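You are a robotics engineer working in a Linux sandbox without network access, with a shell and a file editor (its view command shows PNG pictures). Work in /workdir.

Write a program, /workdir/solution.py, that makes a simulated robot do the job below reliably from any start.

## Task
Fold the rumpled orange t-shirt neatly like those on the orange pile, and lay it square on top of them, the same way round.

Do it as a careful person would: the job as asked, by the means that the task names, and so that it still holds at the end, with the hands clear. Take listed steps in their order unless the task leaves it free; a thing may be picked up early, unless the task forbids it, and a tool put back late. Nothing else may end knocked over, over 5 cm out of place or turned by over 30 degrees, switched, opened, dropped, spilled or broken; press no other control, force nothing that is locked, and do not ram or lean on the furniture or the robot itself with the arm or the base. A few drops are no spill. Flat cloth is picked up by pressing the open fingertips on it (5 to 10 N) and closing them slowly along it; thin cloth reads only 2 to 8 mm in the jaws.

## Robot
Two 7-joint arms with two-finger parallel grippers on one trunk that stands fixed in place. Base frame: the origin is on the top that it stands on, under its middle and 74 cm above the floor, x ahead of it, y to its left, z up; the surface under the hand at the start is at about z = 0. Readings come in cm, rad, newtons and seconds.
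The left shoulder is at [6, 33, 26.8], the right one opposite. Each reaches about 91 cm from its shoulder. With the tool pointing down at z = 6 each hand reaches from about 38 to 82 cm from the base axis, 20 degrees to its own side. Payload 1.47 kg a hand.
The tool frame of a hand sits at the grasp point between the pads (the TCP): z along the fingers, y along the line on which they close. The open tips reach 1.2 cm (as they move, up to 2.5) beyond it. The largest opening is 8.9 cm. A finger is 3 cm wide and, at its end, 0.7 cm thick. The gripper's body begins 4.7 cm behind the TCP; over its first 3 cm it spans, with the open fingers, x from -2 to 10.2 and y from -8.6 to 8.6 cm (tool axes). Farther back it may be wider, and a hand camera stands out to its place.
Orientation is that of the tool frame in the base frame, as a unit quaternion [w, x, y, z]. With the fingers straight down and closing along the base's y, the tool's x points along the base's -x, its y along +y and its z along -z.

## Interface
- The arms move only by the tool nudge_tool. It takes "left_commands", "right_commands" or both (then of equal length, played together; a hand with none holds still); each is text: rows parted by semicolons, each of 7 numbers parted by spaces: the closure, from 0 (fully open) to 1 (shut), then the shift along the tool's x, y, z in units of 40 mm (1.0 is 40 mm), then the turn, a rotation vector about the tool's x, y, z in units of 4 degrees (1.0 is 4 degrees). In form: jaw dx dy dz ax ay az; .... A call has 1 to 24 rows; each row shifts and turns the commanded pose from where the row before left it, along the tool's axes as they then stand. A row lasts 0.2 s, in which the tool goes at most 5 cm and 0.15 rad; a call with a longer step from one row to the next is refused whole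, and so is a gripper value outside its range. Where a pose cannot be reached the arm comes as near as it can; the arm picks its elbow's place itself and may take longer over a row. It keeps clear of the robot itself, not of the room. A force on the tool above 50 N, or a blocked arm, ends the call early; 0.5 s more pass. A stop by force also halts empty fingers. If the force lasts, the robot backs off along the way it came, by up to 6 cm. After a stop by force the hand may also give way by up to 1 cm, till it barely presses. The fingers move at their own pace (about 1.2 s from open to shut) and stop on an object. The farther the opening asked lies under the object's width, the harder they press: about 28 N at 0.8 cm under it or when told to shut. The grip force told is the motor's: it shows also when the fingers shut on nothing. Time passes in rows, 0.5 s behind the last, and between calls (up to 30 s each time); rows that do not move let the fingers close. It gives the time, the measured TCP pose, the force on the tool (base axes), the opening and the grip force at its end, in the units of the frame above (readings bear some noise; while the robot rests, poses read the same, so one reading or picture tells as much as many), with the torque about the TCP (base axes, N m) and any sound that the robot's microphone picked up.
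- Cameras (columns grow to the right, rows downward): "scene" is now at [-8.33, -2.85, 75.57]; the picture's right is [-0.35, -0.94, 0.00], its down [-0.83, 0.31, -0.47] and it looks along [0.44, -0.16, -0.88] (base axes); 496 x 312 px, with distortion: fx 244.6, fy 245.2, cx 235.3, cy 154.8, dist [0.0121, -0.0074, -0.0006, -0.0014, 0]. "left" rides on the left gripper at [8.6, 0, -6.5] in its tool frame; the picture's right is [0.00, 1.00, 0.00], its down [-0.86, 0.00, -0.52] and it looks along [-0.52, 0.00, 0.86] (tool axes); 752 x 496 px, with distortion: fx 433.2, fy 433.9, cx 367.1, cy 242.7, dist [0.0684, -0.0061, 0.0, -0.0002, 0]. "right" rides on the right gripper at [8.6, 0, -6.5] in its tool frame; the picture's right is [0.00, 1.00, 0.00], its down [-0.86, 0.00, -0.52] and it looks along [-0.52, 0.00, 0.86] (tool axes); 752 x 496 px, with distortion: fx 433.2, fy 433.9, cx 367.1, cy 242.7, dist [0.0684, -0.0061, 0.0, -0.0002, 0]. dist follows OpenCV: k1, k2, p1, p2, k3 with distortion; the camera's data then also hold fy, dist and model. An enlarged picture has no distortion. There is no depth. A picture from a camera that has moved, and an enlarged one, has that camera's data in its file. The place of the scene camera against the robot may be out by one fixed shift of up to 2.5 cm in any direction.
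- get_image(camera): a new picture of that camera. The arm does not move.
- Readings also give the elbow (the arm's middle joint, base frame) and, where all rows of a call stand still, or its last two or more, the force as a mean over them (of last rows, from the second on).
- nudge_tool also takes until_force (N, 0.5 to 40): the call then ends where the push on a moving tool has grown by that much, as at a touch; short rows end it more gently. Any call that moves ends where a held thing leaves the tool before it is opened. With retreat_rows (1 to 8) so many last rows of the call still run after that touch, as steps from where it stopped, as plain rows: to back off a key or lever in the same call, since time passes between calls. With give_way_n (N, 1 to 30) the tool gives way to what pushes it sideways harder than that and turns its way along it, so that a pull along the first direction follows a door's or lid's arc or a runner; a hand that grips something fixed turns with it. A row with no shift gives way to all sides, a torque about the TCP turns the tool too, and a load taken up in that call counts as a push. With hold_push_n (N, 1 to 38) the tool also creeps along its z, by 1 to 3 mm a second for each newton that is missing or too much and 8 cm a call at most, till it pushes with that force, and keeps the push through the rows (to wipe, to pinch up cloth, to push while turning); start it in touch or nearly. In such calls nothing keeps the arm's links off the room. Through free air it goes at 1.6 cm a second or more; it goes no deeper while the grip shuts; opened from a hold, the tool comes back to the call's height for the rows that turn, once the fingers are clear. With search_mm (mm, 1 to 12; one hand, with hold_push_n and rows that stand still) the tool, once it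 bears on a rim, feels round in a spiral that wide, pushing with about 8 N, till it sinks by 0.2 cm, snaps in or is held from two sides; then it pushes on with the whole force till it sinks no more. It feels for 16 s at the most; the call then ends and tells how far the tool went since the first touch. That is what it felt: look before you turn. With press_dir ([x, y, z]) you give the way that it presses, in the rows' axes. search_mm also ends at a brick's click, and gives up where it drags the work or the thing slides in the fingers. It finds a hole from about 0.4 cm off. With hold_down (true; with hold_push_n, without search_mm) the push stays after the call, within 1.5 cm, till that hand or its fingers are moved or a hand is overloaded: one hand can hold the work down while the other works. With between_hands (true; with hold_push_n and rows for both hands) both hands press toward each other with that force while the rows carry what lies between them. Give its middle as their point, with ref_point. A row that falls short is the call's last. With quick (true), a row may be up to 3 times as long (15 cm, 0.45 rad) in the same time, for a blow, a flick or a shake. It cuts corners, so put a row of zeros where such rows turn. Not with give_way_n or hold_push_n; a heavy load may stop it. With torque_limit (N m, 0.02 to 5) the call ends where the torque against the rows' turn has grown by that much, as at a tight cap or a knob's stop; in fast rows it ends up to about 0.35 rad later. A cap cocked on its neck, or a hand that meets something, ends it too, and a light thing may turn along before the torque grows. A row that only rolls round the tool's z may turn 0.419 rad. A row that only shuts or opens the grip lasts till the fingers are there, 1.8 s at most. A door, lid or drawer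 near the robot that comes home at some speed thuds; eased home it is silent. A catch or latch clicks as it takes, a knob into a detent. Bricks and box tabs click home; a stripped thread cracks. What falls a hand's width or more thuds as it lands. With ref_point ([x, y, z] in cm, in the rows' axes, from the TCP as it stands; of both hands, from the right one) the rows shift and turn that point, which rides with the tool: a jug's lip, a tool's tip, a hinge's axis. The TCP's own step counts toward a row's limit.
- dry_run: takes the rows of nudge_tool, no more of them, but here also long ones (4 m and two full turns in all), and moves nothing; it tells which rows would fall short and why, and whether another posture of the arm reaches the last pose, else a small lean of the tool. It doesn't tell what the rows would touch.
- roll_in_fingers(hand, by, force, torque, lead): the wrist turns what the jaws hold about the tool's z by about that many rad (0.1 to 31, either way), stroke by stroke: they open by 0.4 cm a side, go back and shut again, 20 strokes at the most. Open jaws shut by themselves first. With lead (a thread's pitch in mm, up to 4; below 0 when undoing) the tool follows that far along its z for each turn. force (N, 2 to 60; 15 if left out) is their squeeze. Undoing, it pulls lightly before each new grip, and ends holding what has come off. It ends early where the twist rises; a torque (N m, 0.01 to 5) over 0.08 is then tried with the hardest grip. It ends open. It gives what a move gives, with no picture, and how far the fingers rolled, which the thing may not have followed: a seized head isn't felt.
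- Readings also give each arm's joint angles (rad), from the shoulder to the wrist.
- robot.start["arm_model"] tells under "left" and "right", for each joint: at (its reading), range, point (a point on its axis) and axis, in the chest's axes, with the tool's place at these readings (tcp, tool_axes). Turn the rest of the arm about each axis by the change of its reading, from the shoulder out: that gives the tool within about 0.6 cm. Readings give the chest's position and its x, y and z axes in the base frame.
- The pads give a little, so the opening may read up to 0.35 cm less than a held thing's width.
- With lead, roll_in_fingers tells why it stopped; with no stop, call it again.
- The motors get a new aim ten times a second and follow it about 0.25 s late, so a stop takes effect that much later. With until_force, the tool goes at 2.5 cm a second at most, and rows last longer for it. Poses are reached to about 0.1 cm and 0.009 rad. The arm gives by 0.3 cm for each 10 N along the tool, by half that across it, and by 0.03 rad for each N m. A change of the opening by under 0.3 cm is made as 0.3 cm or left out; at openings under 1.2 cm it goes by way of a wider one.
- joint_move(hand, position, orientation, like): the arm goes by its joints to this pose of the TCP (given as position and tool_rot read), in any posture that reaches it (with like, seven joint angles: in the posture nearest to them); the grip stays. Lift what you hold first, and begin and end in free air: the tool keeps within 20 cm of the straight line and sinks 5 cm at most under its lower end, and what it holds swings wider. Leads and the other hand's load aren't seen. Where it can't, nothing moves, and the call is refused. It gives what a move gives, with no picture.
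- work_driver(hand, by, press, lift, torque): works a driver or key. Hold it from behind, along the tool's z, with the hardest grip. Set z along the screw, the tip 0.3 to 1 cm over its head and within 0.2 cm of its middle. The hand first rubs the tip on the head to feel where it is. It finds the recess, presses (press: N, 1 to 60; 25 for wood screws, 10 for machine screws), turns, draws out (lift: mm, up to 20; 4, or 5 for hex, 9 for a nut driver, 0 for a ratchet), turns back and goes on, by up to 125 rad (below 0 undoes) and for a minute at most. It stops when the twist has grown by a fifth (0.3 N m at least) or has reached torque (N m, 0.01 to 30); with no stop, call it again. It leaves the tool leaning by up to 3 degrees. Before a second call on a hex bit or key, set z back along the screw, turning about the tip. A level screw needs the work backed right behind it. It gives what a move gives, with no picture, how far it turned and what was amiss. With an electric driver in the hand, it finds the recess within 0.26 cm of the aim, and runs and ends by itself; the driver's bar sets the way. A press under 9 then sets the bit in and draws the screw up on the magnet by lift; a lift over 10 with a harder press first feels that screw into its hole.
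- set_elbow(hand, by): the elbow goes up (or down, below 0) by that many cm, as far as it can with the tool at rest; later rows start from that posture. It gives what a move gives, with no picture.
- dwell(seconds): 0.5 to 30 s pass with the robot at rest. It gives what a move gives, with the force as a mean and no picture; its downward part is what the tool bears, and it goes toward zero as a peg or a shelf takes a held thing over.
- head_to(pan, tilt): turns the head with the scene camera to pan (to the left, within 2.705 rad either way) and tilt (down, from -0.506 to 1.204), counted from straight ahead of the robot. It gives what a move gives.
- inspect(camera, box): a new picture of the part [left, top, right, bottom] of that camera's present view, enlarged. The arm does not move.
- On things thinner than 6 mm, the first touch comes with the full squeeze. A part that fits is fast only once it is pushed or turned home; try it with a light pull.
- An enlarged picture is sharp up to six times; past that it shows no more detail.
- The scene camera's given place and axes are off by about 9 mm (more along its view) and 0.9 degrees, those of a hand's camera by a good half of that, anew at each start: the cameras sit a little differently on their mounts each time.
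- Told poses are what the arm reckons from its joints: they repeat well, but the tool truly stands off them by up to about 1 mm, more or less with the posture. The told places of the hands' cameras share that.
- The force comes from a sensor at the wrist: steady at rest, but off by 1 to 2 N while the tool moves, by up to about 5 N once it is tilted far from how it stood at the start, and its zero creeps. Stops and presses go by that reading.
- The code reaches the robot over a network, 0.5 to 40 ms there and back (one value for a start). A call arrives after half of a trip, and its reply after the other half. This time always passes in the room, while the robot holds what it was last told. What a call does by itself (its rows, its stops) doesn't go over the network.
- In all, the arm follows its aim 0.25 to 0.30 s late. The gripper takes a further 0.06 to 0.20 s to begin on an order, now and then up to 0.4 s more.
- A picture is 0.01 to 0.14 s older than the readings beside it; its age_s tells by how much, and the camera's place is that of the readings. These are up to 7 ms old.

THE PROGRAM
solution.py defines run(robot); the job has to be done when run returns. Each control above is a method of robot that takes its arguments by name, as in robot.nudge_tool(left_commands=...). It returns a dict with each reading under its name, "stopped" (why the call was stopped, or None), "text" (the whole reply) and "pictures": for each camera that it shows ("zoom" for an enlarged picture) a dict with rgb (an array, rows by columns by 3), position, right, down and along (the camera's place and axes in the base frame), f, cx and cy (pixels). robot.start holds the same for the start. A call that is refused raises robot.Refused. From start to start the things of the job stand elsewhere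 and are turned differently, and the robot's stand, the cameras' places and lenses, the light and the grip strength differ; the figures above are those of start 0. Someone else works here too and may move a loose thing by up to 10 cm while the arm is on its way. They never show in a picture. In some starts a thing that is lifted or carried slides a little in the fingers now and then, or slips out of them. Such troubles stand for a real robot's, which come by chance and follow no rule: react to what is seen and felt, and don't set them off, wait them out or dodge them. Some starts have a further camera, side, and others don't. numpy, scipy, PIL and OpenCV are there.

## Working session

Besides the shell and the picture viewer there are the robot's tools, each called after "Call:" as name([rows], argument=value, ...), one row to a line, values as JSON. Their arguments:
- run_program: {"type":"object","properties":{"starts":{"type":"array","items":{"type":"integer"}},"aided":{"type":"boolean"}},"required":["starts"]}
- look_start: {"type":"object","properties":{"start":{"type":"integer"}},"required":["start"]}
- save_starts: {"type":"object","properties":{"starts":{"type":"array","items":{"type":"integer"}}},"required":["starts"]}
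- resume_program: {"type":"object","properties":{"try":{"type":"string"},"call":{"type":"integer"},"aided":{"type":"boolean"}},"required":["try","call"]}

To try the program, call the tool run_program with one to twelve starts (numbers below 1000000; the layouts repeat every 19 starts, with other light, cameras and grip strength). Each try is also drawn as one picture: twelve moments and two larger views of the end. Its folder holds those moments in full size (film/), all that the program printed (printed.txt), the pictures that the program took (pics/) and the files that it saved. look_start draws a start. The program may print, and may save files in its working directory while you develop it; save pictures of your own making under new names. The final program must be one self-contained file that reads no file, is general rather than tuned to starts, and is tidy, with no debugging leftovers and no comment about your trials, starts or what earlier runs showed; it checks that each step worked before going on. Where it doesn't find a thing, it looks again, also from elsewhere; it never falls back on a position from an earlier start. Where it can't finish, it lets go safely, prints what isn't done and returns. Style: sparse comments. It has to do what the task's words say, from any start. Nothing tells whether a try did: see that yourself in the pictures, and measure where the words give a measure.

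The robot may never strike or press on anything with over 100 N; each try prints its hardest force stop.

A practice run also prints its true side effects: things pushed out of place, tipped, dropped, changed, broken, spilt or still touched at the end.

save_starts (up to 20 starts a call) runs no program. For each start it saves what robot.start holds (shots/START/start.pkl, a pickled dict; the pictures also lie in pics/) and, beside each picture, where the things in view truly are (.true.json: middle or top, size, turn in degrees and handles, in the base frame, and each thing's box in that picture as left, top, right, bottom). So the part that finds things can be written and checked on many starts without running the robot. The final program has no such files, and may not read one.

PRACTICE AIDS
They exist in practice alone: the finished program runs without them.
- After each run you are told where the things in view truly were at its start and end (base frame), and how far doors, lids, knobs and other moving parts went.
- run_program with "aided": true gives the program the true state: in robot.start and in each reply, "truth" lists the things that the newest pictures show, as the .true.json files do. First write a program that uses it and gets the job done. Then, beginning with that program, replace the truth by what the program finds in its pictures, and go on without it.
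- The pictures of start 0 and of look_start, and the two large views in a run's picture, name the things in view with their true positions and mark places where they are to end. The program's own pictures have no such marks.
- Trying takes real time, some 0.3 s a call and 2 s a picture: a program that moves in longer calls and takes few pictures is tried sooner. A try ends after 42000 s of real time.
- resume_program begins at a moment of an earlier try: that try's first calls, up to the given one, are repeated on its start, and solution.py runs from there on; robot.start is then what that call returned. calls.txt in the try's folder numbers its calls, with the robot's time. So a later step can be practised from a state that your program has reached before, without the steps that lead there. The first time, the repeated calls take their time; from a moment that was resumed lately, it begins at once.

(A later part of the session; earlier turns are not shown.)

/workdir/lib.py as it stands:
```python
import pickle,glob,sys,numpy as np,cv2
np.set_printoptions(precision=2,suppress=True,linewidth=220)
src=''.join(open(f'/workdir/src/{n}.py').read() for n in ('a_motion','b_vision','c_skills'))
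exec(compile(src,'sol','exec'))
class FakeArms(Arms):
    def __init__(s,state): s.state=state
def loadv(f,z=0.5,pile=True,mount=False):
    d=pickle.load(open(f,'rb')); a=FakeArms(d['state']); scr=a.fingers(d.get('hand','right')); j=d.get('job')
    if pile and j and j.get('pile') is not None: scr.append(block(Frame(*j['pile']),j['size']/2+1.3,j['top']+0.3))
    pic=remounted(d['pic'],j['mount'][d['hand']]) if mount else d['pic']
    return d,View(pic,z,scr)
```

```bash
cd /workdir; sed -n 1,270p src/c_skills.py
```

```text
TIME_LIMIT = 900
BITE = 2.2
DEPTH = 31.5
SLEEVE_SPOT, HEM_SPOT = np.array([24.6, 31.7]), np.array([16.1, 1.7])
# With a side of the shirt in the hands: how far each is from the shirt's middle line, and how near to the robot it may come.
SIDE_REACH, NEAREST = {"left": 24.0, "right": 14.2}, {"left": 11.5, "right": 19.0}
PARK = {"left": pose([38, 34], 42, 170, (12, 0)), "right": pose([38, -38], 36, 180, (8, 0))}
OVERHEAD = pose([41, -15], 53, 180, (23, 0))


def camera_over(xy, height, yaw):
    """The pose from which the hand's camera looks straight down on a place."""
    return pose(xy + 4.2 * way(yaw), height - 11.7, yaw, -24 * way(yaw))


def beside(place, turn):
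    """A pose of the left hand, turned sideways, whose camera has the pile in full view."""
    above = np.maximum(place, [32, 22])
    return camera_over(above, 50, bearing("left", above) + turn)


def height_for(extra):
    """How high a held edge must be raised to draw the cloth this much farther along the table."""
    return max((extra + np.sqrt(extra ** 2 + 36 * extra)) / 2, 1.2) if extra > 0 else 1.2


def spot(frame, uv, side):
    """A place on the shirt's side edge and the way out from it."""
    return frame(uv * [side, 1]), side * frame.side


def within_reach(left, right):
    """Whether the arms can be at these two places without crossing."""
    arms = [np.linspace(BASE[h], place, 30) for h, place in zip(HANDS, (left, right))]
    return (np.linalg.norm(arms[0][:, None] - arms[1], axis=2).min() > 17 and min(left[0], right[0]) > 11
            and all(15 < dist(arm[0], arm[-1]) < 78 for arm in arms))


def arc(start, end, high):
    """Poses that turn a held edge over like a page."""
    path = []
    for angle in np.linspace(0, np.pi, 9)[1:]:
        p = start + (end - start) * (1 - np.cos(angle)) / 2
        path.append(change(p, z=p[2] + max(high - start[2] / 2, 0) * np.sin(angle)))
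    return path


class Job:
    def __init__(self, robot):
        self.arms = Arms(robot)
        self.mount = {h: np.zeros(6) for h in HANDS}
        self.edge = self.pile = self.size = self.top = self.emblem = None
        self.tries = self.rounds = self.turns = 0

    # Looking

    def travel(self, goals):
        """Moves free hands, rising first where they are low."""
        arms = self.arms
        arms.go({h: [change(arms[h], z=max(arms[h][2], 16)), g, g] for h, g in goals.items()}, 11)

    def park(self, **goals):
        self.travel(goals)
        for h, goal in goals.items():
            self.arms.settle(h, goal)

    def view(self, hand, z=0.5, behind_pile=True):
        arms = self.arms
        pic = remounted(arms.picture(hand), self.mount[hand])
        screens = arms.fingers(hand)
        if arms.holds(OTHER[hand]) and not arms.holds(hand):
            screens += arms.fingers(OTHER[hand]) + [arms.body(OTHER[hand])]
        if behind_pile:
            screens.append(block(self.pile, self.size / 2 + 1.3, self.top + 0.3))
        return View(pic, z, screens)

    def shirt(self, view):
        table = (np.abs(GRID[..., 1]) < 55) & (GRID[..., 0] > 0) & (GRID[..., 0] < self.edge + 1)
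        blobs = [b & table for b in view.blobs() if area(b & table) > 60]
        return Shape(max(blobs, key=area), view.seen & (GRID[..., 0] < self.edge - 0.3)) if blobs else None

    def look(self, z=0.5):
        """A view from above and the shirt in it. The right hand may keep its hold."""
        if self.arms.state["t"] > TIME_LIMIT:
            raise GiveUp("the time is up")
        places = [("left", [42, -10])] * self.arms.holds("right") + [("right", [41, -15]), ("right", [32, -34]), ("left", [38, 16])]
        for hand, xy in places:
            self.put_down(hand)
            self.park(**{h: change(OVERHEAD, xy=xy) if h == hand else PARK[h] for h in HANDS if not self.arms.holds(h)})
            view = self.view(hand, z)
            shape = self.shirt(view)
            if shape:
                return view, shape
        raise Lost("the shirt is not on the table")

    def survey(self):
        """Lines the hands' cameras up, and finds the table's far edge and the pile."""
        arms, shots = self.arms, []

        def shoot(**goals):
            self.travel(goals)
            arms.go({h: arms[h] for h in goals})
            shots.extend((h, arms.picture(h)) for h in goals)

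        def level_view(index, z):
            hand, pic = shots[index]
            return View(remounted(pic, self.mount[hand]), z)

        for shift in (0, -14, 14):
            self.park(left=pose([42, 25 + shift], 48, 180, (24, 0)), right=pose([44, -20 + shift], 50, 180, (30, 0)))
            view = self.view("left", 5, False)
            blob = view.folded_shirt()
            if blob is not None:
                mark = GRID[view.print_on(blob)].mean(0)
                break
        else:
            raise Setback("the pile is not in view")
        shoot(**arms.at)
        shoot(left=beside(mark, 255), right=pose([38, -24], 46, 265, (5, 0)))
        shoot(left=beside(mark, 95), right=pose([38, -36], 46, 95, (5, 0)))
        shoot(left=pose([40, 10], 46, 95, (5, 0)))
        shoot(left=camera_over(mark + [16, 3], 50, 175), right=OVERHEAD)
        self.mount = mounting_errors(shots)
        self.top = level_of([level_view(i, 0).pic for i in (2, 7)], mark)
        if not self.top:
            raise Setback("the pictures of the pile disagree")
        edges = [e for e in (level_view(i, 0).table_edge() for i in (0, 1, 7, 8)) if e]
        if not edges:
            raise Setback("the table's edge is not in view")
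        self.edge = float(np.median(edges))
        for view in (level_view(i, self.top - 0.6) for i in (4, 2)):
            blob = view.folded_shirt()
            if blob is not None:
                frame, self.size, _ = rectangle(blob)
                self.pile = collar_first(view, blob, frame, self.size)
                self.emblem = self.pile.local(GRID[view.print_on(blob)])
                return
        raise Setback("the pile is not in view")

    def top_shirt(self, z):
        """The frame and the patch of the shirt on top of the pile, found by its print."""
        for turn in (95, 255):
            self.travel({"left": beside(self.pile.origin, turn), "right": change(OVERHEAD, xy=[42, -28])})
            view = self.view("left", z, False)
            for blob in view.blobs():
                frame, match = locate(view.print_on(blob), self.emblem, self.pile.angle)
                self.note("print", self.pile.local(frame.origin), wrap(frame.angle - self.pile.angle), match)
                if match > 0.55:
                    return frame, blob
        return None, None

    def room(self):
        """The y at which the pile begins."""
        return block(self.pile, self.size / 2 + 0.7, 0)[:, 1].min()

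    # Gripping

    def grip(self, hand, edge, outward, wish, lean=(0, 0), bite=BITE, gap=4.4, slope=0):
        """Open and shut pose for pinching an edge, at a yaw near `wish`; the jaws turn to stay level where the hand has to lean."""
        lean = in_reach(hand, pose(edge - outward * bite / 2, 0, 0, lean - outward * slope))[4:6]

        def closing(yaw):
            return way(yaw + 90) * np.copysign(1, way(yaw + 90) @ outward)

        def cost(yaw):
            tilt = closing(yaw) @ lean
            return abs(wrap(heading(closing(yaw)) - heading(outward))) + 0.3 * max(abs(yaw - wish) - 45, 0) + 6 * max(-slope - 4 - tilt, tilt - 3, 0)

        yaw = min(bearing(hand, edge) + np.arange(42, 346, 2), key=cost)
        half = gap / 2 * (closing(yaw) @ outward)
        middle = edge + outward * (half - bite)
        middle[0] = min(middle[0], self.edge - 1.2 - gap / 2 * abs(closing(yaw)[0]))
        wide = pose(middle, 0, yaw, lean, gap)
        return wide, change(wide, xy=middle - closing(yaw) * half, gap=0)

    def pinch(self, grips, thick=0.0, clear=6.0):
        """Presses the open fingertips on the cloth and closes them along it."""
        arms = self.arms
        wide = {h: g[0] for h, g in grips.items()}
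        stopped = arms.go({h: [change(arms[h], z=max(arms[h][2], clear + 4)), change(p, z=clear + 6), change(p, z=clear), resting(p, thick + 2.5), resting(p, thick + 2.5)]
                           for h, p in wide.items()}, 9)
        if stopped or any(dist(arms[h], p) > 1.5 for h, p in wide.items()):
            raise Missed(stopped or "a hand fell short of the cloth")
        rest = {h: arms.force(h)[2] for h in grips}
        height = {h: thick + 0.05 for h in grips}
        arms.go({h: [resting(p, height[h] + up) for up in (1.0, 0.3, 0, 0)] for h, p in wide.items()})
        for _ in range(6):
            push = {h: arms.force(h)[2] - rest[h] for h in grips}
            light = [h for h in grips if push[h] < 2.5 and height[h] > -0.05]
            for h in grips:
                height[h] = max(height[h] + np.clip((push[h] - 7) / 25, -0.28, 0.6), -0.1)
            if not light:
                break
            arms.go({h: [resting(p, height[h])] * 2 for h, p in wide.items()})
        arms.go({h: [resting(a + (b - a) * part, height[h]) for part in (0, 0.35, 0.7, 1, 1)] for h, (a, b) in grips.items()})
        if not all(arms.holds(h) for h in grips):
            self.release({h: np.zeros(2) for h in grips})
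            raise Missed("a pinch took no cloth")

    def carry(self, goals, step=6.5):
        """Moves hands that hold the shirt."""
        holding = [h for h in HANDS if self.arms.holds(h)]
        stopped = self.arms.go(goals, step)
        if not all(self.arms.holds(h) for h in holding):
            raise Setback("the shirt slipped from a hand")
        if stopped:
            raise Blocked(stopped)

    def sweep(self, *stations, step=6.5):
        self.carry({h: [station[h] for station in stations] for h in HANDS}, step)

    def release(self, away, lower=False):
        """Opens each hand and draws it off the cloth in the given direction."""
        paths = {}
        for h, direction in away.items():
            here = change(self.arms[h], z=min(self.arms[h][2], 1.5)) if lower else self.arms[h]
            p = change(here, gap=3.6)
            paths[h] = [here] * lower + [p] + [change(p, xy=p[:2] + out * direction, z=p[2] + up) for out, up in ((1.5, 0.6), (2.5, 3), (2.5, 8))]
        self.arms.go(paths)

    def put_down(self, *hands):
        """Sets down what these hands hold."""
        away = {h: 0.4 * way(90 * SIGN[h]) for h in hands if self.arms.holds(h)}
        if away:
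            self.release(away, lower=True)

    # Spreading

    def take_tip(self, tips):
        """Takes the shirt with the right hand, by something that sticks out."""
        tips = [t for t in tips if 15 < dist(t[0], BASE["right"]) < 74 and t[0][0] > 9]
        if not tips:
            raise GiveUp("no part of the shirt can be reached")
        end, outward = tips[self.tries % len(tips)]
        self.put_down("right")
        self.park(left=PARK["left"], right=pose([38, -26], 28, 180))
        lean = (min(3 * (end[0] - 18), 0), 0)
        self.pinch({"right": self.grip("right", end, outward, bearing("right", end) + 160, lean, 3.0, 5.4)}, thick=0.7, clear=10)

    def hoist(self, hand):
        """Lets the shirt hang from one hand, clear of the pile. Returns the place under it."""
        arms, other, room = self.arms, OTHER[hand], self.room()
        place = np.array([min(self.edge - 9, 50), min(room - 9, 6)])
        yaw = bearing(hand, place) + np.clip(arms[hand][3] - bearing(hand, arms[hand]), 130, 230)
        high = pose(place, 54, yaw, (10, 0), 0)
        lifted = change(arms[hand], z=max(arms[hand][2], 50 if arms[hand][1] > room - 2 else 25))
        self.carry({hand: [lifted, high, high, high], other: [change(arms[other], z=max(arms[other][2], 20), gap=SPAN), PARK[other]]}, 7.5)
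        arms.settle(other, PARK[other])
        return place

    def bring_back(self):
        """Lays what the left hand holds on the free part of the table."""
        self.hoist("left")
        self.carry({"left": pose([26, -22], 4, 150, (0, 0), 0)})
        self.put_down("left")
        self.turns = 0

    def take_off_pile(self):
        self.travel({"right": PARK["right"]})
        grip = self.grip("left", self.pile([0, -2]), self.pile.side, bearing("left", self.pile.origin) + 180, bite=2.7, gap=5.4)
        self.pinch({"left": grip}, thick=self.top + 2, clear=self.top + 9)
        self.bring_back()

    def lay_by_lowest(self):
        """Hangs the shirt from the right hand, takes what hung lowest with the left, and lays it out between them."""
        start, end = self.hoist("right"), np.array([25, min(self.room() - 52, -39)])
        back = unit(start - end)
        low, watch = pose(end, 17, heading(back) + 90, (0, 0), 0), pose(start + [1, 0] - 7 * back, 38, 180, (18, 0))
```

```bash
cd /workdir; sed -n 270,530p src/c_skills.py
```

```text
        low, watch = pose(end, 17, heading(back) + 90, (0, 0), 0), pose(start + [1, 0] - 7 * back, 38, 180, (18, 0))
        self.carry({"right": [(self.arms["right"] + low) / 2, low, low], "left": [PARK["left"], (PARK["left"] + watch) / 2, watch]}, 6)
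        shape = self.shirt(self.view("left"))
        tip, outward = shape.tip(back) if shape else (end, back)
        if dist(tip, end) < 20:
            self.release({"right": np.zeros(2)})
            raise Missed("the shirt did not unfold")
        self.pinch({"left": self.grip("left", tip, outward, heading(back) + 90)}, thick=0.1)
        self.lay_out(min(dist(tip, end) + 8, 47))

    def lay_out(self, length):
        """Hangs the shirt between the hands and draws it over the far edge onto the table; the left hand then lets go."""
        arms, edge, room = self.arms, self.edge, self.room()

        def line(x, z, lean, y=min(room - 26.5, -12.5)):
            return {h: pose([x, y + SIGN[h] * length / 2], z, 165 + 5 * SIGN[h], (lean, 0), 0) for h in HANDS}

        self.sweep({h: change(arms[h], z=max(arms[h][2], 14)) for h in HANDS}, line(edge - 12, 44, 15), line(edge + 1, 46, 20), line(edge + 1, 46, 20))
        end = line(23, height_for(23 + DEPTH - min(edge - 3.5, 46)), 0, min(room - 17.5, -11))
        self.sweep(line(edge + 3, 5, 22), line(edge - 8, 4, 15), line(edge - 15, 12, 10), end, end,
                   {"left": line(23, 10, 0)["left"], "right": change(end["right"], yaw=120)})
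        self.put_down("left")

    def shake_out(self, hem):
        """Hangs the shirt by both hem corners, so that its folds fall open, and leaves it in the right hand."""
        self.put_down("right")
        self.pinch({h: self.grip(h, *spot(hem, HEM_SPOT, SIGN[h]), 180) for h in HANDS})
        hang = {h: pose([38, min(self.room() - 22, -12) + SIGN[h] * 14.5], 48, self.arms[h][3], (10, 0), 0) for h in HANDS}
        self.sweep(hang, hang, hang)
        self.release({"left": way(90)})

    def lay_by_side(self, spots, middle):
        """Turns the shirt over by a sleeve and the hem corner below it, till its middle line is at the x given for each hand."""
        arms, edge = self.arms, self.edge
        wish = heading(spots["left"][0] - (spots["right"][0] if "right" in spots else arms["right"][:2]))
        self.pinch({h: self.grip(h, *s, wish) for h, s in spots.items()})
        self.turns -= 1
        ahead, width = SIDE_REACH["left"] - SIDE_REACH["right"], SLEEVE_SPOT[1] - HEM_SPOT[1]
        y = np.clip(self.room() - 1.5 - NECK[1], -40, -28) + HEM_SPOT[1]

        def hands(left, right):
            return {h: pose([x, y + width * (h == "left")], z, 90, (lean, 0), 0) for h, (x, z, lean) in zip(HANDS, (left, right))}

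        hang = hands((edge + 1, 43 + ahead, 20), (edge + 1, 43, 20))
        self.sweep({h: change(arms[h], z=max(arms[h][2], 14)) for h in HANDS}, hands((edge - 14, 40 + ahead, 15), (edge - 10, 40, 15)), hang, hang)
        x = max(edge - 27, 23)
        xs = {h: max(middle[h] - SIDE_REACH[h], NEAREST[h]) for h in HANDS}
        self.sweep(hands((edge + 3, 5 + ahead, 20), (edge + 3, 5, 20)), hands((edge - 3 - ahead, 5, 15), (edge - 5, 3, 15)), hands((x, 12, 20), (x + 4.2, 4, 5)),
                   hands(*[(xs[h], height_for(xs[h] - middle[h] + SIDE_REACH[h]), -18 * (h == "left")) for h in HANDS]))

    def turn_over(self, spots):
        self.lay_by_side(spots, dict.fromkeys(HANDS, min(self.edge - SLEEVE[0] - 4, 35)))
        self.put_down(*HANDS)

    def change_hold(self, shape):
        """With a corner in the right hand, lays the shirt out again by the best hold that it offers."""
        held, (tip, outward) = self.arms["right"][:2], shape.tip(way(0))
        hem, hem_miss = shape.find(HEM_PART, HEM, 38, 180)
        top, top_miss = shape.find(SLEEVE_PART, SLEEVE, -15, 38)
        self.note("held", hem_miss, top_miss, tip, tip[1] - held[1], self.rounds)
        if hem_miss < 0.27:
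            self.shake_out(hem)
            self.lay_by_lowest()
        elif top_miss < 0.31 and within_reach(top(SLEEVE), held):
            self.rounds, self.turns = 0, 7
            self.turn_over({"left": spot(top, SLEEVE_SPOT, 1)})
        elif tip[1] - held[1] > 25 and within_reach(tip, held):
            self.pinch({"left": self.grip("left", tip, outward, 140)}, thick=0.1)
            self.lay_out(44.5)
        else:
            toward = way(75 if self.rounds % 3 == 2 else 0)
            self.take_tip(sorted(shape.tips(), key=lambda t: -t[0] @ toward))
            self.rounds += 1
            self.lay_by_lowest()

    def far_side(self, shape):
        """Where to take the sleeve and the hem corner on the far side, and whether both lie flat."""
        top, top_miss = shape.find(SLEEVE_PART, SLEEVE, 0, 90)
        low, low_miss = shape.find(CORNER_PART, HEM, -60, 90)
        sleeve, corner = spot(top, SLEEVE_SPOT, 1), spot(low, HEM_SPOT, 1) if low_miss < 0.27 else shape.tip(way(-60))
        self.note("far side", top_miss, low_miss, dist(sleeve[0], corner[0]), self.turns)
        if top_miss < 0.45 and 27 < dist(sleeve[0], corner[0]) < 38:
            return {"left": sleeve, "right": corner}, low_miss < 0.27
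        frame = Frame(corner[0], 90)
        self.turns -= 2
        return {"left": spot(frame, np.array([shape.extent(frame, v=30)[1], 30]), 1), "right": corner}, False

    def spread(self):
        """Lays the shirt out by ever better corners, till it lies open and face up. Returns where to take its far side."""
        arms = self.arms
        if arms.holds("left") and not arms.holds("right"):
            self.bring_back()
        if arms.holds("left"):
            self.release({"left": np.zeros(2)})
        if arms.holds("right"):
            self.lay_by_lowest()
        while True:
            view, shape = self.look()
            if arms.holds("right"):
                self.change_hold(shape)
            elif self.turns > 0 and np.ptp(shape.points[:, 1]) > 38:
                spots, flat = self.far_side(shape)
                self.note("print", area(view.print_on(shape.cloth)))
                if flat and area(view.print_on(shape.cloth)) > 4:
                    return spots
                self.turn_over(spots)
            else:
                self.take_tip(shape.tips())
                self.lay_by_lowest()
            self.tries = 0

    # Folding

    def fold_near_side(self):
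        arms, middle = self.arms, {"left": np.clip(self.edge - 27.5, 25, 35), "right": np.clip(self.edge - 27.5, 29, 35)}
        self.lay_by_side(self.spread(), middle)
        crease = self.size[0] / 2 + 0.3
        paths = {}
        for h in HANDS:
            flap = SIDE_REACH[h] - crease
            paths[h] = arc(arms[h], change(arms[h], xy=[middle[h] - crease + flap, arms[h][1]], z=1.3, lean=(-25, 0)), 0.7 * flap)
        self.carry(paths, 4.6)
        self.release({h: way(0) for h in HANDS})

    def fold_far_side(self):
        arms, half = self.arms, self.size[0] / 2
        view, shape = self.look()
        frame, miss = shape.find(SIDE_PART, HEM, -60, 90)
        near = np.array([shape.extent(frame, v=v)[0] for v in (5, 32)])
        collar = [shape.extent(frame, u=u)[1] for u in (-NECK[0], NECK[0])]
        self.note("near fold", frame.origin, frame.angle, miss, near, collar, area(view.print_on(shape.cloth)))
        if miss > 0.2 or np.abs(near + half).max() > 2.7 or min(collar) < NECK[1] - 2 or area(view.print_on(shape.cloth)) > 4:
            raise Setback("the first side is not folded square")
        width = 2 * half + np.clip(-0.6 * (near[1] + half), -0.8, 0.8)
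        crease = [frame([side + width + 0.3, at]) for side, at in zip(near, (5, 32))]
        outward = -across(unit(crease[1] - crease[0]))
        fit, miss = shape.find(SLEEVE_PART, SLEEVE, 0, frame.angle)
        self.pinch({"left": self.grip("left", *spot(fit if miss < 0.35 else frame, SLEEVE_SPOT, 1), 90),
                    "right": self.grip("right", *spot(frame, HEM_SPOT, 1), 90)})
        shift = min(35.5, self.edge - 13.5) - crease[0][0] + width / 2
        shift *= shift > 1.5
        paths = {}
        for h in HANDS:
            flap = (arms[h][:2] - crease[0]) @ outward
            start = change(arms[h], xy=arms[h][:2] + shift * outward, z=1.0)
            paths[h] = [start] * 2 + arc(start, change(start, xy=start[:2] - 2 * flap * outward, z=1.7, lean=25 * outward), 0.7 * flap)
        self.carry(paths, 4.6)
        self.release({h: -outward for h in HANDS})

    def folded(self, z):
        """The folded shirt, the frame at its right-hand end, its size, and how well it fills that."""
        shape = self.look(z)[1]
        frame, size, fill = rectangle(shape.cloth)
        if abs(frame.up[1]) < 0.7:
            frame, size = Frame(frame.origin, frame.angle + 90), size[::-1]
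        frame = Frame(frame.origin, frame.angle + 180 * (frame.up[1] < 0))
        self.note("folded", frame.origin, frame.angle, size, fill)
        return shape, Frame(frame([0, -size[1] / 2]), frame.angle), size, fill

    def end_corners(self, shape, frame, hands):
        """For the near and the far hand, the (u, v) of the folded shirt's right-hand end next to a corner."""
        return {h: np.array([u, shape.extent(frame, u=u)[0]]) for h, u in zip(hands, shape.extent(frame, v=4) + [1.9, -1.9])}

    def fold_hem(self):
        arms = self.arms
        shape, frame, (width, length), fill = self.folded(0.9)
        if abs(width - self.size[0] - 0.5) > 3 or abs(length - NECK[1] - 1) > 3.5 or fill < 0.8:
            raise Setback("the sides are not folded square")
        apart = {h: -SIGN[h] * 12 * frame.side for h in HANDS}
        inside = {h: frame(uv + [0, 2.1]) for h, uv in self.end_corners(shape, frame, HANDS[::-1]).items()}
        lean = {h: in_reach(h, pose(inside[h], 0, 0, apart[h]))[4:6] for h in HANDS}
        lean["right"] = (lean["right"] @ frame.side) * frame.side
        # Where the left hand has to lean far, it takes its corner from the side and turns with it in the fold.
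        turns = {"left": next((t for t in range(0, 90, 3) if lean["left"] @ way(frame.angle + 180 + t) < 2), 90), "right": 0}
        outward = {h: way(frame.angle + 180 + turns[h]) for h in HANDS}
        grips = {h: self.grip(h, inside[h] + BITE * outward[h], outward[h], frame.angle + 90 + turns[h], lean[h], gap=5) for h in HANDS}
        self.pinch(grips, thick=0.25)
        crease = length - self.size[1] - 2.4
        outward = {h: way(frame.angle - turns[h]) for h in HANDS}
        paths = {}
        for h in HANDS:
            u, v = frame.local(arms[h][:2])
            end = pose(frame([u, 2 * crease - v]), 2.6, 2 * frame.angle + 180 - arms[h][3], apart[h] * way(turns[h])[0] - 15 * outward[h], 0)
            paths[h] = arc(arms[h], end, 0.7 * (crease - v))
        self.note("hem", turns, *[arms[h] for h in HANDS])
        self.carry(paths, 4.6)
        self.release({h: 0.6 * outward[h] for h in HANDS})

    def stack(self):
        """Takes the folded shirt by its fold, and lays it on the pile with the other face up."""
        self.pile = self.top_shirt(self.top - 0.6)[0] or self.pile
        shape, frame, (width, length), fill = self.folded(1.2)
        if np.abs(np.subtract((width, length), self.size) - 0.5).max() > 3 or fill < 0.78:
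            raise Setback("the shirt is not folded square")
        pile, bite, ends = self.pile, 2.8, self.end_corners(shape, frame, HANDS)
        self.pinch({h: self.grip(h, frame(uv), -frame.up, 180, -1.6 * uv[0] * frame.side, bite, 5.5, 20) for h, uv in ends.items()}, thick=0.1)
        turn = wrap(pile.angle + 180 - frame.angle)

        def held(place, z, lean):
            """Both hands across a frame whose v runs toward the pile's far end."""
            return {h: pose(place([u, 0]), z, place.angle + 90, -1.6 * u * place.side - lean * place.up, 0) for h, (u, _) in ends.items()}

        def over(v, z, lean):
            return held(Frame(pile([0, -v]), frame.angle + turn), self.top + z, lean)

        half = self.size[1] / 2
        start = over(-half - 0.5, length + 1, 15)
        midway = Frame((frame([0, 14]) + pile([0, half])) / 2 + [5, 0], frame.angle + turn / 2)
        self.sweep(held(Frame(frame([0, 9]), frame.angle), 14, -5), held(Frame(frame([0, 15]), frame.angle), length + 6, 0),
                   held(midway, self.top + length + 2, 5), start, start, start)
        end = (length - np.mean([v for _, v in ends.values()])) / 2 - bite + 1.4
        self.sweep(over(-half, length - 4, 15), over(-2, 11, 20), over(end - 3, 4, 28), over(end, 1.5, 30), step=4)
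        self.release({h: -pile.up for h in HANDS})

    def check_pile(self):
        frame, blob = self.top_shirt(self.top + 1.6)
        if not frame:
            raise Lost("the shirt's front does not show on the pile")
        jutting = np.percentile(np.abs(self.pile.local(GRID[blob])), 99.8, axis=0) - self.size / 2
        self.note("on pile", jutting, rectangle(blob)[1:])
        if dist(frame.origin, self.pile([0, 1.5])) > 3.8 or abs(wrap(frame.angle - self.pile.angle)) > 12 or jutting.max() > 2.8:
            raise Lost("the shirt does not lie square on the pile")

    def free_arms(self):
        for h in HANDS:
            self.arms.settle(h, change(self.arms[h], z=max(self.arms[h][2], 20), lean=(0, 0)))

    def let_go(self):
        """Opens both hands where they are and clears them away."""
        self.release({h: np.zeros(2) for h in HANDS}, lower=all(self.arms[h][2] < 19 for h in HANDS))
        self.park(**PARK)

    def note(self, *a): pass


def run(robot):
    job = Job(robot)
    steps = [job.survey, job.take_off_pile, job.fold_near_side, job.fold_far_side, job.fold_hem, job.stack, job.check_pile]
    step, setbacks = 0, []
    try:
        while step < len(steps):
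            try:
                steps[step]()
                step, job.tries = max(step + 1, 2), 0
            except (Setback, robot.Refused) as setback:
                job.note("SETBACK", setback)
                setbacks.append(type(setback))
                job.tries = job.tries + 1 if isinstance(setback, Missed) else 0
                if len(setbacks) > (25 if step else 2) or max(setbacks.count(Lost), setbacks.count(Blocked)) > 3:
                    raise GiveUp(setback)
                if isinstance(setback, Blocked):
                    job.free_arms()
                if isinstance(setback, Lost):
                    step = 1
                elif step == 1 or step > 2 and not 0 < job.tries < 3:
                    step = 2
    except GiveUp as reason:
        print("The shirt is not %s: %s." % ("laid square on the pile" if step > 4 else "folded and not on the pile", reason))
        job.let_go()
    job.park(**PARK)
```

```bash
cd /workdir; cat tmp/k3.py; cat ov.py; cat zf.py; ls runs | tail -30
```

```text
from k2 import *
def path(y,xc,lx,rx,lyaw,endl,endr):
    L=pose([xc-7.6,y],0.3,lyaw,(lx,0),4.4); R=pose([xc+7.6,y],0.3,180,(rx,0),4.4)
    pre=[(change(L,xy=[xc-7.6,y+d],z=z,lean=(lx,-l)),change(R,z=5)) for d,z,l in ((25,12,10),(15,8,8),(8,6,4),(0,4,0))]
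    L2=change(L,xy=[xc-7.6,y+2.2],gap=0); R2=change(R,xy=[xc+7.6,y+2.2],gap=0)
    A=zip(arc(L2,change(L2,xy=[xc-7.6,y+39],z=2.6,lean=endl),13),arc(R2,change(R2,xy=[xc+7.6,y+39],z=2.6,lean=endr),13))
    out=[]; qs=(None,None)
    for a,b in pre+[(L,R),(L2,R2)]+list(A):
        g,i,j,e,pl,pr,qs=clear(a,b,qs); out.append('%.1f(%d,%d)%s'%(g,i,j,'!' if e>0.3 else ''))
        if a is L: ll=pl[4:6]
    print(y,xc,lx,rx,lyaw,ll.round(1),' '.join(out))
for y,xc in ((-37,36),(-37,38),(-39,37),(-28,36)):
    for lx,rx,lyaw in ((0,-20,0),(4,-20,0),(-3,-25,0)):
        path(y,xc,lx,rx,lyaw,(8,-15),(-12,-15))
"""ov.py run_prefix cols scale start[:from[:to]] ... : ortho views of all non-survey pictures"""
import sys,glob,pickle,cv2,numpy as np,pk,lib
r,cols,k=sys.argv[1],int(sys.argv[2]),float(sys.argv[3]); ims=[]
for a in sys.argv[4:]:
    p=a.split(':'); lo=int(p[1]) if len(p)>1 else 23; hi=int(p[2]) if len(p)>2 else 9999
    for f in sorted(glob.glob(f'/workdir/runs/{r}_start{p[0]}/v*.pkl')):
        n=int(f.split('/v')[-1][:3])
        if 'survey' in f or not lo<=n<=hi or 'lowest' in f or ('lay_by_side' in f and len(p)<4): continue
        d=pickle.load(open(f,'rb')); j=d['job']; pic=lib.remounted(d['pic'],j['mount'][d['hand']])
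        onpile=d['hand']=='left' and ('stack' in f or 'end' in f or 'check' in f)
        if 'end' in f and not onpile or ('stack' in f and onpile and len(p)<4): continue
        if onpile:
            o=j['pile'][0]; x0,x1,y0,y1=o[0]-20,o[0]+20,o[1]-24.4,o[1]+24.4; kk=k*54/40; z=7.5
        else: x0,x1,y0,y1=10,64,-48,18; kk=k; z=0.6
        im=pk.ortho(pic,x0,x1,y0,y1,kk,z); px=lambda p:(int((y1-p[1])*kk),int((x1-p[0])*kk))
        for x in range(-20,80,10):
            for y in range(-70,60,10): cv2.drawMarker(im,px((x,y)),(255,255,255),cv2.MARKER_CROSS,4,1)
        t=next((t for t in d.get('truth') or [] if t['name']=='orange t-shirt'),None)
        if t:
            for q,c in zip(t['own_corners']+[t['neck']],[(255,0,0),(255,0,0),(0,255,0),(0,255,0),(255,255,0)]): cv2.circle(im,px(q),3,c,1)
        if onpile:
            F=lib.Frame(*j['pile']); cv2.polylines(im,[np.array([px(F(j['size']/2*s)) for s in [(1,1),(1,-1),(-1,-1),(-1,1)]])],True,(255,0,255),1)
        cv2.putText(im,f.split('start')[-1][:-4],(4,14),0,0.5,(0,255,255),1); ims.append(im)
pk.grid(ims,cols)
"""zf.py run starts... : zoom on the folds (after near fold, after far fold, after hem fold, on pile)"""
import sys,glob,pickle,cv2,numpy as np,pk,lib
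ims=[]; k=9
for s in sys.argv[2:]:
    fs=sorted(glob.glob(f'/workdir/runs/{sys.argv[1]}_start{s}/v*.pkl'))
    for key,hand,z in (('fold_hem','right',0.9),('stack','right',1.2),('check_pile','left',7.8)):
        c=[f for f in fs if key in f and pickle.load(open(f,'rb'))['hand']==hand]
        if not c: continue
        f=c[-1]; d=pickle.load(open(f,'rb')); j=d['job']; pic=lib.remounted(d['pic'],j['mount'][hand])
        t=next((t for t in d.get('truth') or [] if t['name']=='orange t-shirt'),None)
        if key=='check_pile': o=j['pile'][0]
        else:
            v=lib.View(pic,z,[lib.block(lib.Frame(*j['pile']),j['size']/2+1.3,j['top']+0.3)]); o=lib.GRID[v.blobs()[0]].mean(0)
        w=25 if key=='fold_hem' else 17
        x0,x1,y0,y1=o[0]-17,o[0]+17,o[1]-w,o[1]+w
        im=pk.ortho(pic,x0,x1,y0,y1,k*1.4,z); px=lambda p:(int((y1-p[1])*k*1.4),int((x1-p[0])*k*1.4))
        for x in range(0,80,5):
            for y in range(-70,60,5): cv2.drawMarker(im,px((x,y)),(255,255,255),cv2.MARKER_CROSS,3,1)
        if t:
            for q,c in zip(t['own_corners']+[t['neck']],[(255,0,0),(255,0,0),(0,255,0),(0,255,0),(255,255,0)]): cv2.circle(im,px(q),4,c,1)
        if key=='check_pile':
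            F=lib.Frame(*j['pile']); cv2.polylines(im,[np.array([px(F(j['size']/2*s)) for s in [(1,1),(1,-1),(-1,-1),(-1,1)]])],True,(255,0,255),1)
        cv2.putText(im,f.split('start')[-1][:-4],(4,14),0,0.5,(0,255,255),1); ims.append(im)
rows=[np.hstack(ims[i:i+3]) for i in range(0,len(ims),3)]; W=max(r.shape[1] for r in rows)
cv2.imwrite('/workdir/tmp/m.png',np.vstack([np.pad(r,((0,0),(0,W-r.shape[1]),(0,0))) for r in rows]))
009_start0
009_start11
009_start13
009_start2
009_start7
009_start9
010_start0
010_start14
010_start16
010_start18
010_start4
010_start8
011_start0
011_start13
011_start14
011_start2
011_start7
011_start9
012_start0
012_start14
012_start17
012_start2
012_start7
012_start9
013_start0
013_start12
013_start14
013_start16
013_start2
013_start4
```

```bash
cd /workdir; python3 zf.py 013 0 2 14; cat tmp/k2.py; cat kin.py | head -80; cat tmp/w3.py; cat pk.py
```

```text
import sys; sys.path.insert(0,'/workdir')
from lib import *
import kin,itertools
def q_of(h,p,q=None,null=0.3):
    p=in_reach(h,p); R=axes(p); tcp=p[:3]-TIP*R[:,2]
    if q is None:
        inward=-SIGN[h]*bearing(h,tcp-27*R[:,2]); tw=(inward-USUAL_BEARING[h])/2*0
        q0=np.radians([inward,0,0,70,0,70,inward+SIGN[h]*(p[3]-180)])
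        s=in_reach(h,pose(BASE[h]+45*unit(p[:2]-BASE[h]),10,p[3])); q=q0
        for a in np.linspace(0,1,8):
            m=s+(p-s)*a; Rm=axes(m); q,e,_=kin.ARM[h].ik(q,m[:3]-TIP*Rm[:,2],Rm,it=40,null=null)
    q,e,a=kin.ARM[h].ik(q,tcp,R,it=40,null=0.04)
    return q,e,p
def clear(L,R,qs=(None,None)):
    ql,el,pl=q_of('left',L,qs[0]); qr,er,pr=q_of('right',R,qs[1])
    a,b=kin.ARM['left'].spheres(ql,L[6]),kin.ARM['right'].spheres(qr,R[6])
    D=np.linalg.norm(a[:,None,:3]-b[None,:,:3],axis=2)-a[:,None,3]-b[None,:,3]; i,j=np.unravel_index(D.argmin(),D.shape)
    return D.min(),i,j,max(el,er),pl,pr,(ql,qr)
if __name__=='__main__':
  for y,xc in ((-36.6,35),(-33,35),(-36.6,38)):
    print('y',y,xc)
    for ll in ((0,0),(8,0),(-8,0)):
        out=[]
        for rl in ((0,0),(-15,0),(-30,0),(-15,15),(-30,15),(-20,30)):
            g,i,j,e,pl,pr,_=clear(pose([xc-7.6,y],0,0,ll,5),pose([xc+7.6,y],0,180,rl,5)); out.append('%s %.1f(%d,%d)'%(rl,g,i,j))
        print(ll,pl[4:6],' | '.join(out))
import numpy as np, pickle
from scipy.spatial.transform import Rotation as Rot
_m = pickle.load(open('/workdir/shots/1/start.pkl','rb'))['arm_model']
def rodr(a, t):
    K = np.array([[0,-a[2],a[1]],[a[2],0,-a[0]],[-a[1],a[0],0]])
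    return np.eye(3)+np.sin(t)*K+(1-np.cos(t))*K@K
class Arm:
    def __init__(s, h):
        m=_m[h]; s.h=h
        s.at=np.array(m['at']); s.lo,s.hi=np.array(m['range']).T
        s.P=np.array(m['point'])+[0,0,26.8]; s.A=np.array(m['axis']); s.A/=np.linalg.norm(s.A,axis=1)[:,None]
        s.tcp=np.array(m['tcp'])+[0,0,26.8]; s.R=Rot.from_matrix(np.array(m['tool_axes']).T).as_matrix()
    def fk(s,q):
        R=np.eye(3);t=np.zeros(3);P=[];A=[]
        for i in range(7):
            P.append(R@s.P[i]+t);A.append(R@s.A[i])
            Ri=rodr(s.A[i],q[i]-s.at[i]); t=t+R@(s.P[i]-Ri@s.P[i]); R=R@Ri
        return R@s.tcp+t,R@s.R,np.array(P),np.array(A)
    def ik(s,q,p,R,it=25,null=0.0):
        q=np.array(q,float)
        for k in range(it):
            x,S,P,A=s.fk(q)
            e=np.r_[(p-x)/30,Rot.from_matrix(R@S.T).as_rotvec()]
            if np.abs(e).max()<3e-4 and k>1: break
            J=np.vstack([np.cross(A,x-P).T/30,A.T])
            w=np.ones(7)
            for _ in range(2):
                Jw=J*w
                Ji=Jw.T@np.linalg.inv(Jw@Jw.T+1e-3*np.eye(6))
                dq=w*(Ji@e)
                if k<2:
                    g=np.zeros(7); g[2]=-q[2]*null
                    g+=0.3*(np.clip(s.lo+0.25-q,0,1)-np.clip(q-s.hi+0.25,0,1))
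                    dq+=w*((np.eye(7)-Ji@Jw)@g)
                bad=(q+dq>s.hi-0.03)&(dq>0)|(q+dq<s.lo+0.03)&(dq<0)
                if not bad.any(): break
                w[bad]=0.01
            dq*=min(1,0.4/(np.abs(dq).max()+1e-9))
            q=np.clip(q+dq,s.lo+0.03,s.hi-0.03)
        x,S,_,_=s.fk(q)
        return q,np.linalg.norm(p-x),Rot.from_matrix(R@S.T).magnitude()
    def spheres(s,q,width=8.9):
        x,R,P,A=s.fk(q)
        out=[]
        def seg(a,b,r,n):
            for t in np.linspace(0,1,n): out.append([*(a+(b-a)*t),r])
        base=P[0]*[1,1,0]
        seg(base+[0,0,7],P[0],7,4)
        seg(P[0]-A[1]*7,P[0]+A[1]*7,6.5,2)
        seg(P[0],P[2],6.2,5)
        seg(P[3]-A[3]*5,P[3]+A[3]*5,6,2)
        a5=A[4]*np.sign(A[4]@(P[4]-P[3]))
        seg(P[4]-a5*30,P[4],5.2,6)
        seg(P[4]-A[5]*4,P[4]+A[5]*4,5,2)
        seg(x-R[:,2]*25,x-R[:,2]*9,4.6,5)
        out.append([*(x+R@[7.5,0,-8]),3.3]); out.append([*(x+R@[4.5,0,-11]),3.0])
        for sg in (-1,1):
            out.append([*(x+R@[0,sg*(3+width*0.38),-5]),2.2]); out.append([*(x+R@[0,sg*(width/2+0.5),0]),1.2])
        return np.array(out)
ARM={h:Arm(h) for h in ('left','right')}
def gap(a,b):
    return (np.linalg.norm(a[:,None,:3]-b[None,:,:3],axis=2)-a[:,None,3]-b[None,:,3]).min()
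if __name__=='__main__':
    np.set_printoptions(precision=2,suppress=True)
    for h,q in (('left',[0.164,0.508,-0.543,2.464,1.412,2.41,-2.932]),('right',[-1.536,-0.681,0.866,1.127,0.752,2.347,2.92])):
        x,R,P,A=ARM[h].fk(q); print(x)
    for h in ARM:
        x,R,P,A=ARM[h].fk(np.array([0,0,0,np.pi/2,0,np.pi/2,0])); print(x,R,P,A,sep='\n')
import sys; sys.path.insert(0,'/workdir'); sys.path.insert(0,'/workdir/tmp')
from lib import *
def real(f,z=0.5):
    d,v=loadv(f,z,mount=True); E=d['job']['edge']; a=FakeArms(d['state']); o=OTHER[d['hand']]
    if a.width(o)<2:
        v=View(v.pic,z,a.fingers(d['hand'])+a.fingers(o)+[a.body(o),block(Frame(*d['job']['pile']),d['job']['size']/2+1.3,d['job']['top']+0.3)])
    table=(np.abs(GRID[...,1])<55)&(GRID[...,0]>0)&(GRID[...,0]<E+1)
    b=[b&table for b in v.blobs() if area(b&table)>60]
    return d,v,Shape(max(b,key=area),v.seen&(GRID[...,0]<E-0.3))
if __name__=='__main__':
    for f in sorted(glob.glob(f'/workdir/runs/{sys.argv[1]}_*/v*_fold_far_side.pkl')):
        d,v,sh=real(f); t=next(t for t in d['truth'] if t['name']=='orange t-shirt'); C=np.array(t['own_corners'])[:,:2]
        fr,m=sh.find(SIDE_PART,HEM,1,Frame(sh.tip(way(-45))[0]-[HEM[0],0],90),0.4)
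        sl,m2=sh.find(SLEEVE_PART,SLEEVE,1,fr,0.4)
        try: ex=[sh.extent(fr,v=a) for a in (3,15,32)]+[sh.extent(fr,u=a) for a in (-5,0,5)]
        except Exception as e: ex=e
        S=sh.sleeves()
        print(f.split('start')[-1][:-18].ljust(8),'%.2f'%m,fr.origin.round(1),round(fr.angle),'sl %.2f'%m2,fr.local(sl(SLEEVE)).round(1),round(sl.angle),np.round(ex,1).tolist() if type(ex) is list else ex,'A%.0f'%area(sh.cloth),'pr%.0f'%area(v.print_on(sh.cloth)),{s:bool(sh.hem_corner(F,s)) for s,F in S.items()})
import sys,cv2,numpy as np,pickle,os
def project(pic,P):
    P=np.atleast_2d(np.array(P,float))-pic['position']
    c=np.stack([P@pic['right'],P@pic['down'],P@pic['along']],1)
    x,y=c[:,0]/c[:,2],c[:,1]/c[:,2]; r2=x*x+y*y
    k=pic.get('dist',np.zeros(5)); f=1+k[0]*r2+k[1]*r2*r2
    return np.stack([pic['f']*(x*f+2*k[2]*x*y+k[3]*(r2+2*x*x))+pic['cx'],pic.get('fy',pic['f'])*(y*f+k[2]*(r2+2*y*y)+2*k[3]*x*y)+pic['cy']],1)
def load(f,crop=None,sc=1,marks=True):
    d=pickle.load(open(f,'rb')); pic=d['pic']; im=pic['rgb'][:,:,::-1].copy()
    t=next((t for t in d.get('truth') or [] if t['name']=='orange t-shirt'),None)
    uv=project(pic,t['own_corners']+[t['neck']]) if t and marks else []
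    if crop: im=im[crop[1]:crop[3],crop[0]:crop[2]]; uv=[p-crop[:2] for p in uv]
    im=cv2.resize(im,None,fx=sc,fy=sc,interpolation=cv2.INTER_AREA if sc<1 else cv2.INTER_CUBIC)
    for p,c in zip(uv,[(255,0,0),(255,0,0),(0,255,0),(0,255,0),(255,255,0)]):
        if np.abs(p).max()<5000: cv2.circle(im,tuple(int(v*sc) for v in p),4,c,1)
    cv2.putText(im,f.split('start')[-1][:-4],(4,16),0,0.55,(0,255,255),2)
    return im
def grid(ims,cols,out='/workdir/tmp/m.png'):
    H=max(i.shape[0] for i in ims);W=max(i.shape[1] for i in ims)
    ims=[cv2.copyMakeBorder(i,0,H-i.shape[0],0,W-i.shape[1],0) for i in ims]
    while len(ims)%cols: ims.append(ims[0]*0)
    cv2.imwrite(out,np.vstack([np.hstack(ims[i:i+cols]) for i in range(0,len(ims),cols)]))
def ortho(pic,x0=0,x1=70,y0=-60,y1=45,k=8,z=0.3):
    X,Y=np.meshgrid(np.arange(x1,x0,-1/k),np.arange(y1,y0,-1/k),indexing='ij')
    uv=project(pic,np.stack([X.ravel(),Y.ravel(),np.full(X.size,z)],1)).reshape(*X.shape,2).astype(np.float32)
    im=cv2.remap(pic['rgb'][:,:,::-1].copy(),uv[...,0],uv[...,1],cv2.INTER_CUBIC)
    return im
def ortho_file(f,x0=0,x1=70,y0=-60,y1=45,k=8,z=0.3,ticks=True):
    d=pickle.load(open(f,'rb')); im=ortho(d['pic'],x0,x1,y0,y1,k,z)
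    px=lambda p:(int((y1-p[1])*k),int((x1-p[0])*k))
    if ticks:
        for x in range(-20,80,10):
            for y in range(-70,60,10): cv2.drawMarker(im,px((x,y)),(255,255,255),cv2.MARKER_CROSS,5,1)
    t=next((t for t in d.get('truth') or [] if t['name']=='orange t-shirt'),None)
    if t:
        for p,c in zip(t['own_corners']+[t['neck']],[(255,0,0),(255,0,0),(0,255,0),(0,255,0),(255,255,0)]): cv2.circle(im,px(p),4,c,1)
    cv2.putText(im,f.split('start')[-1][:-4],(4,16),0,0.55,(0,255,255),2)
    return im
```

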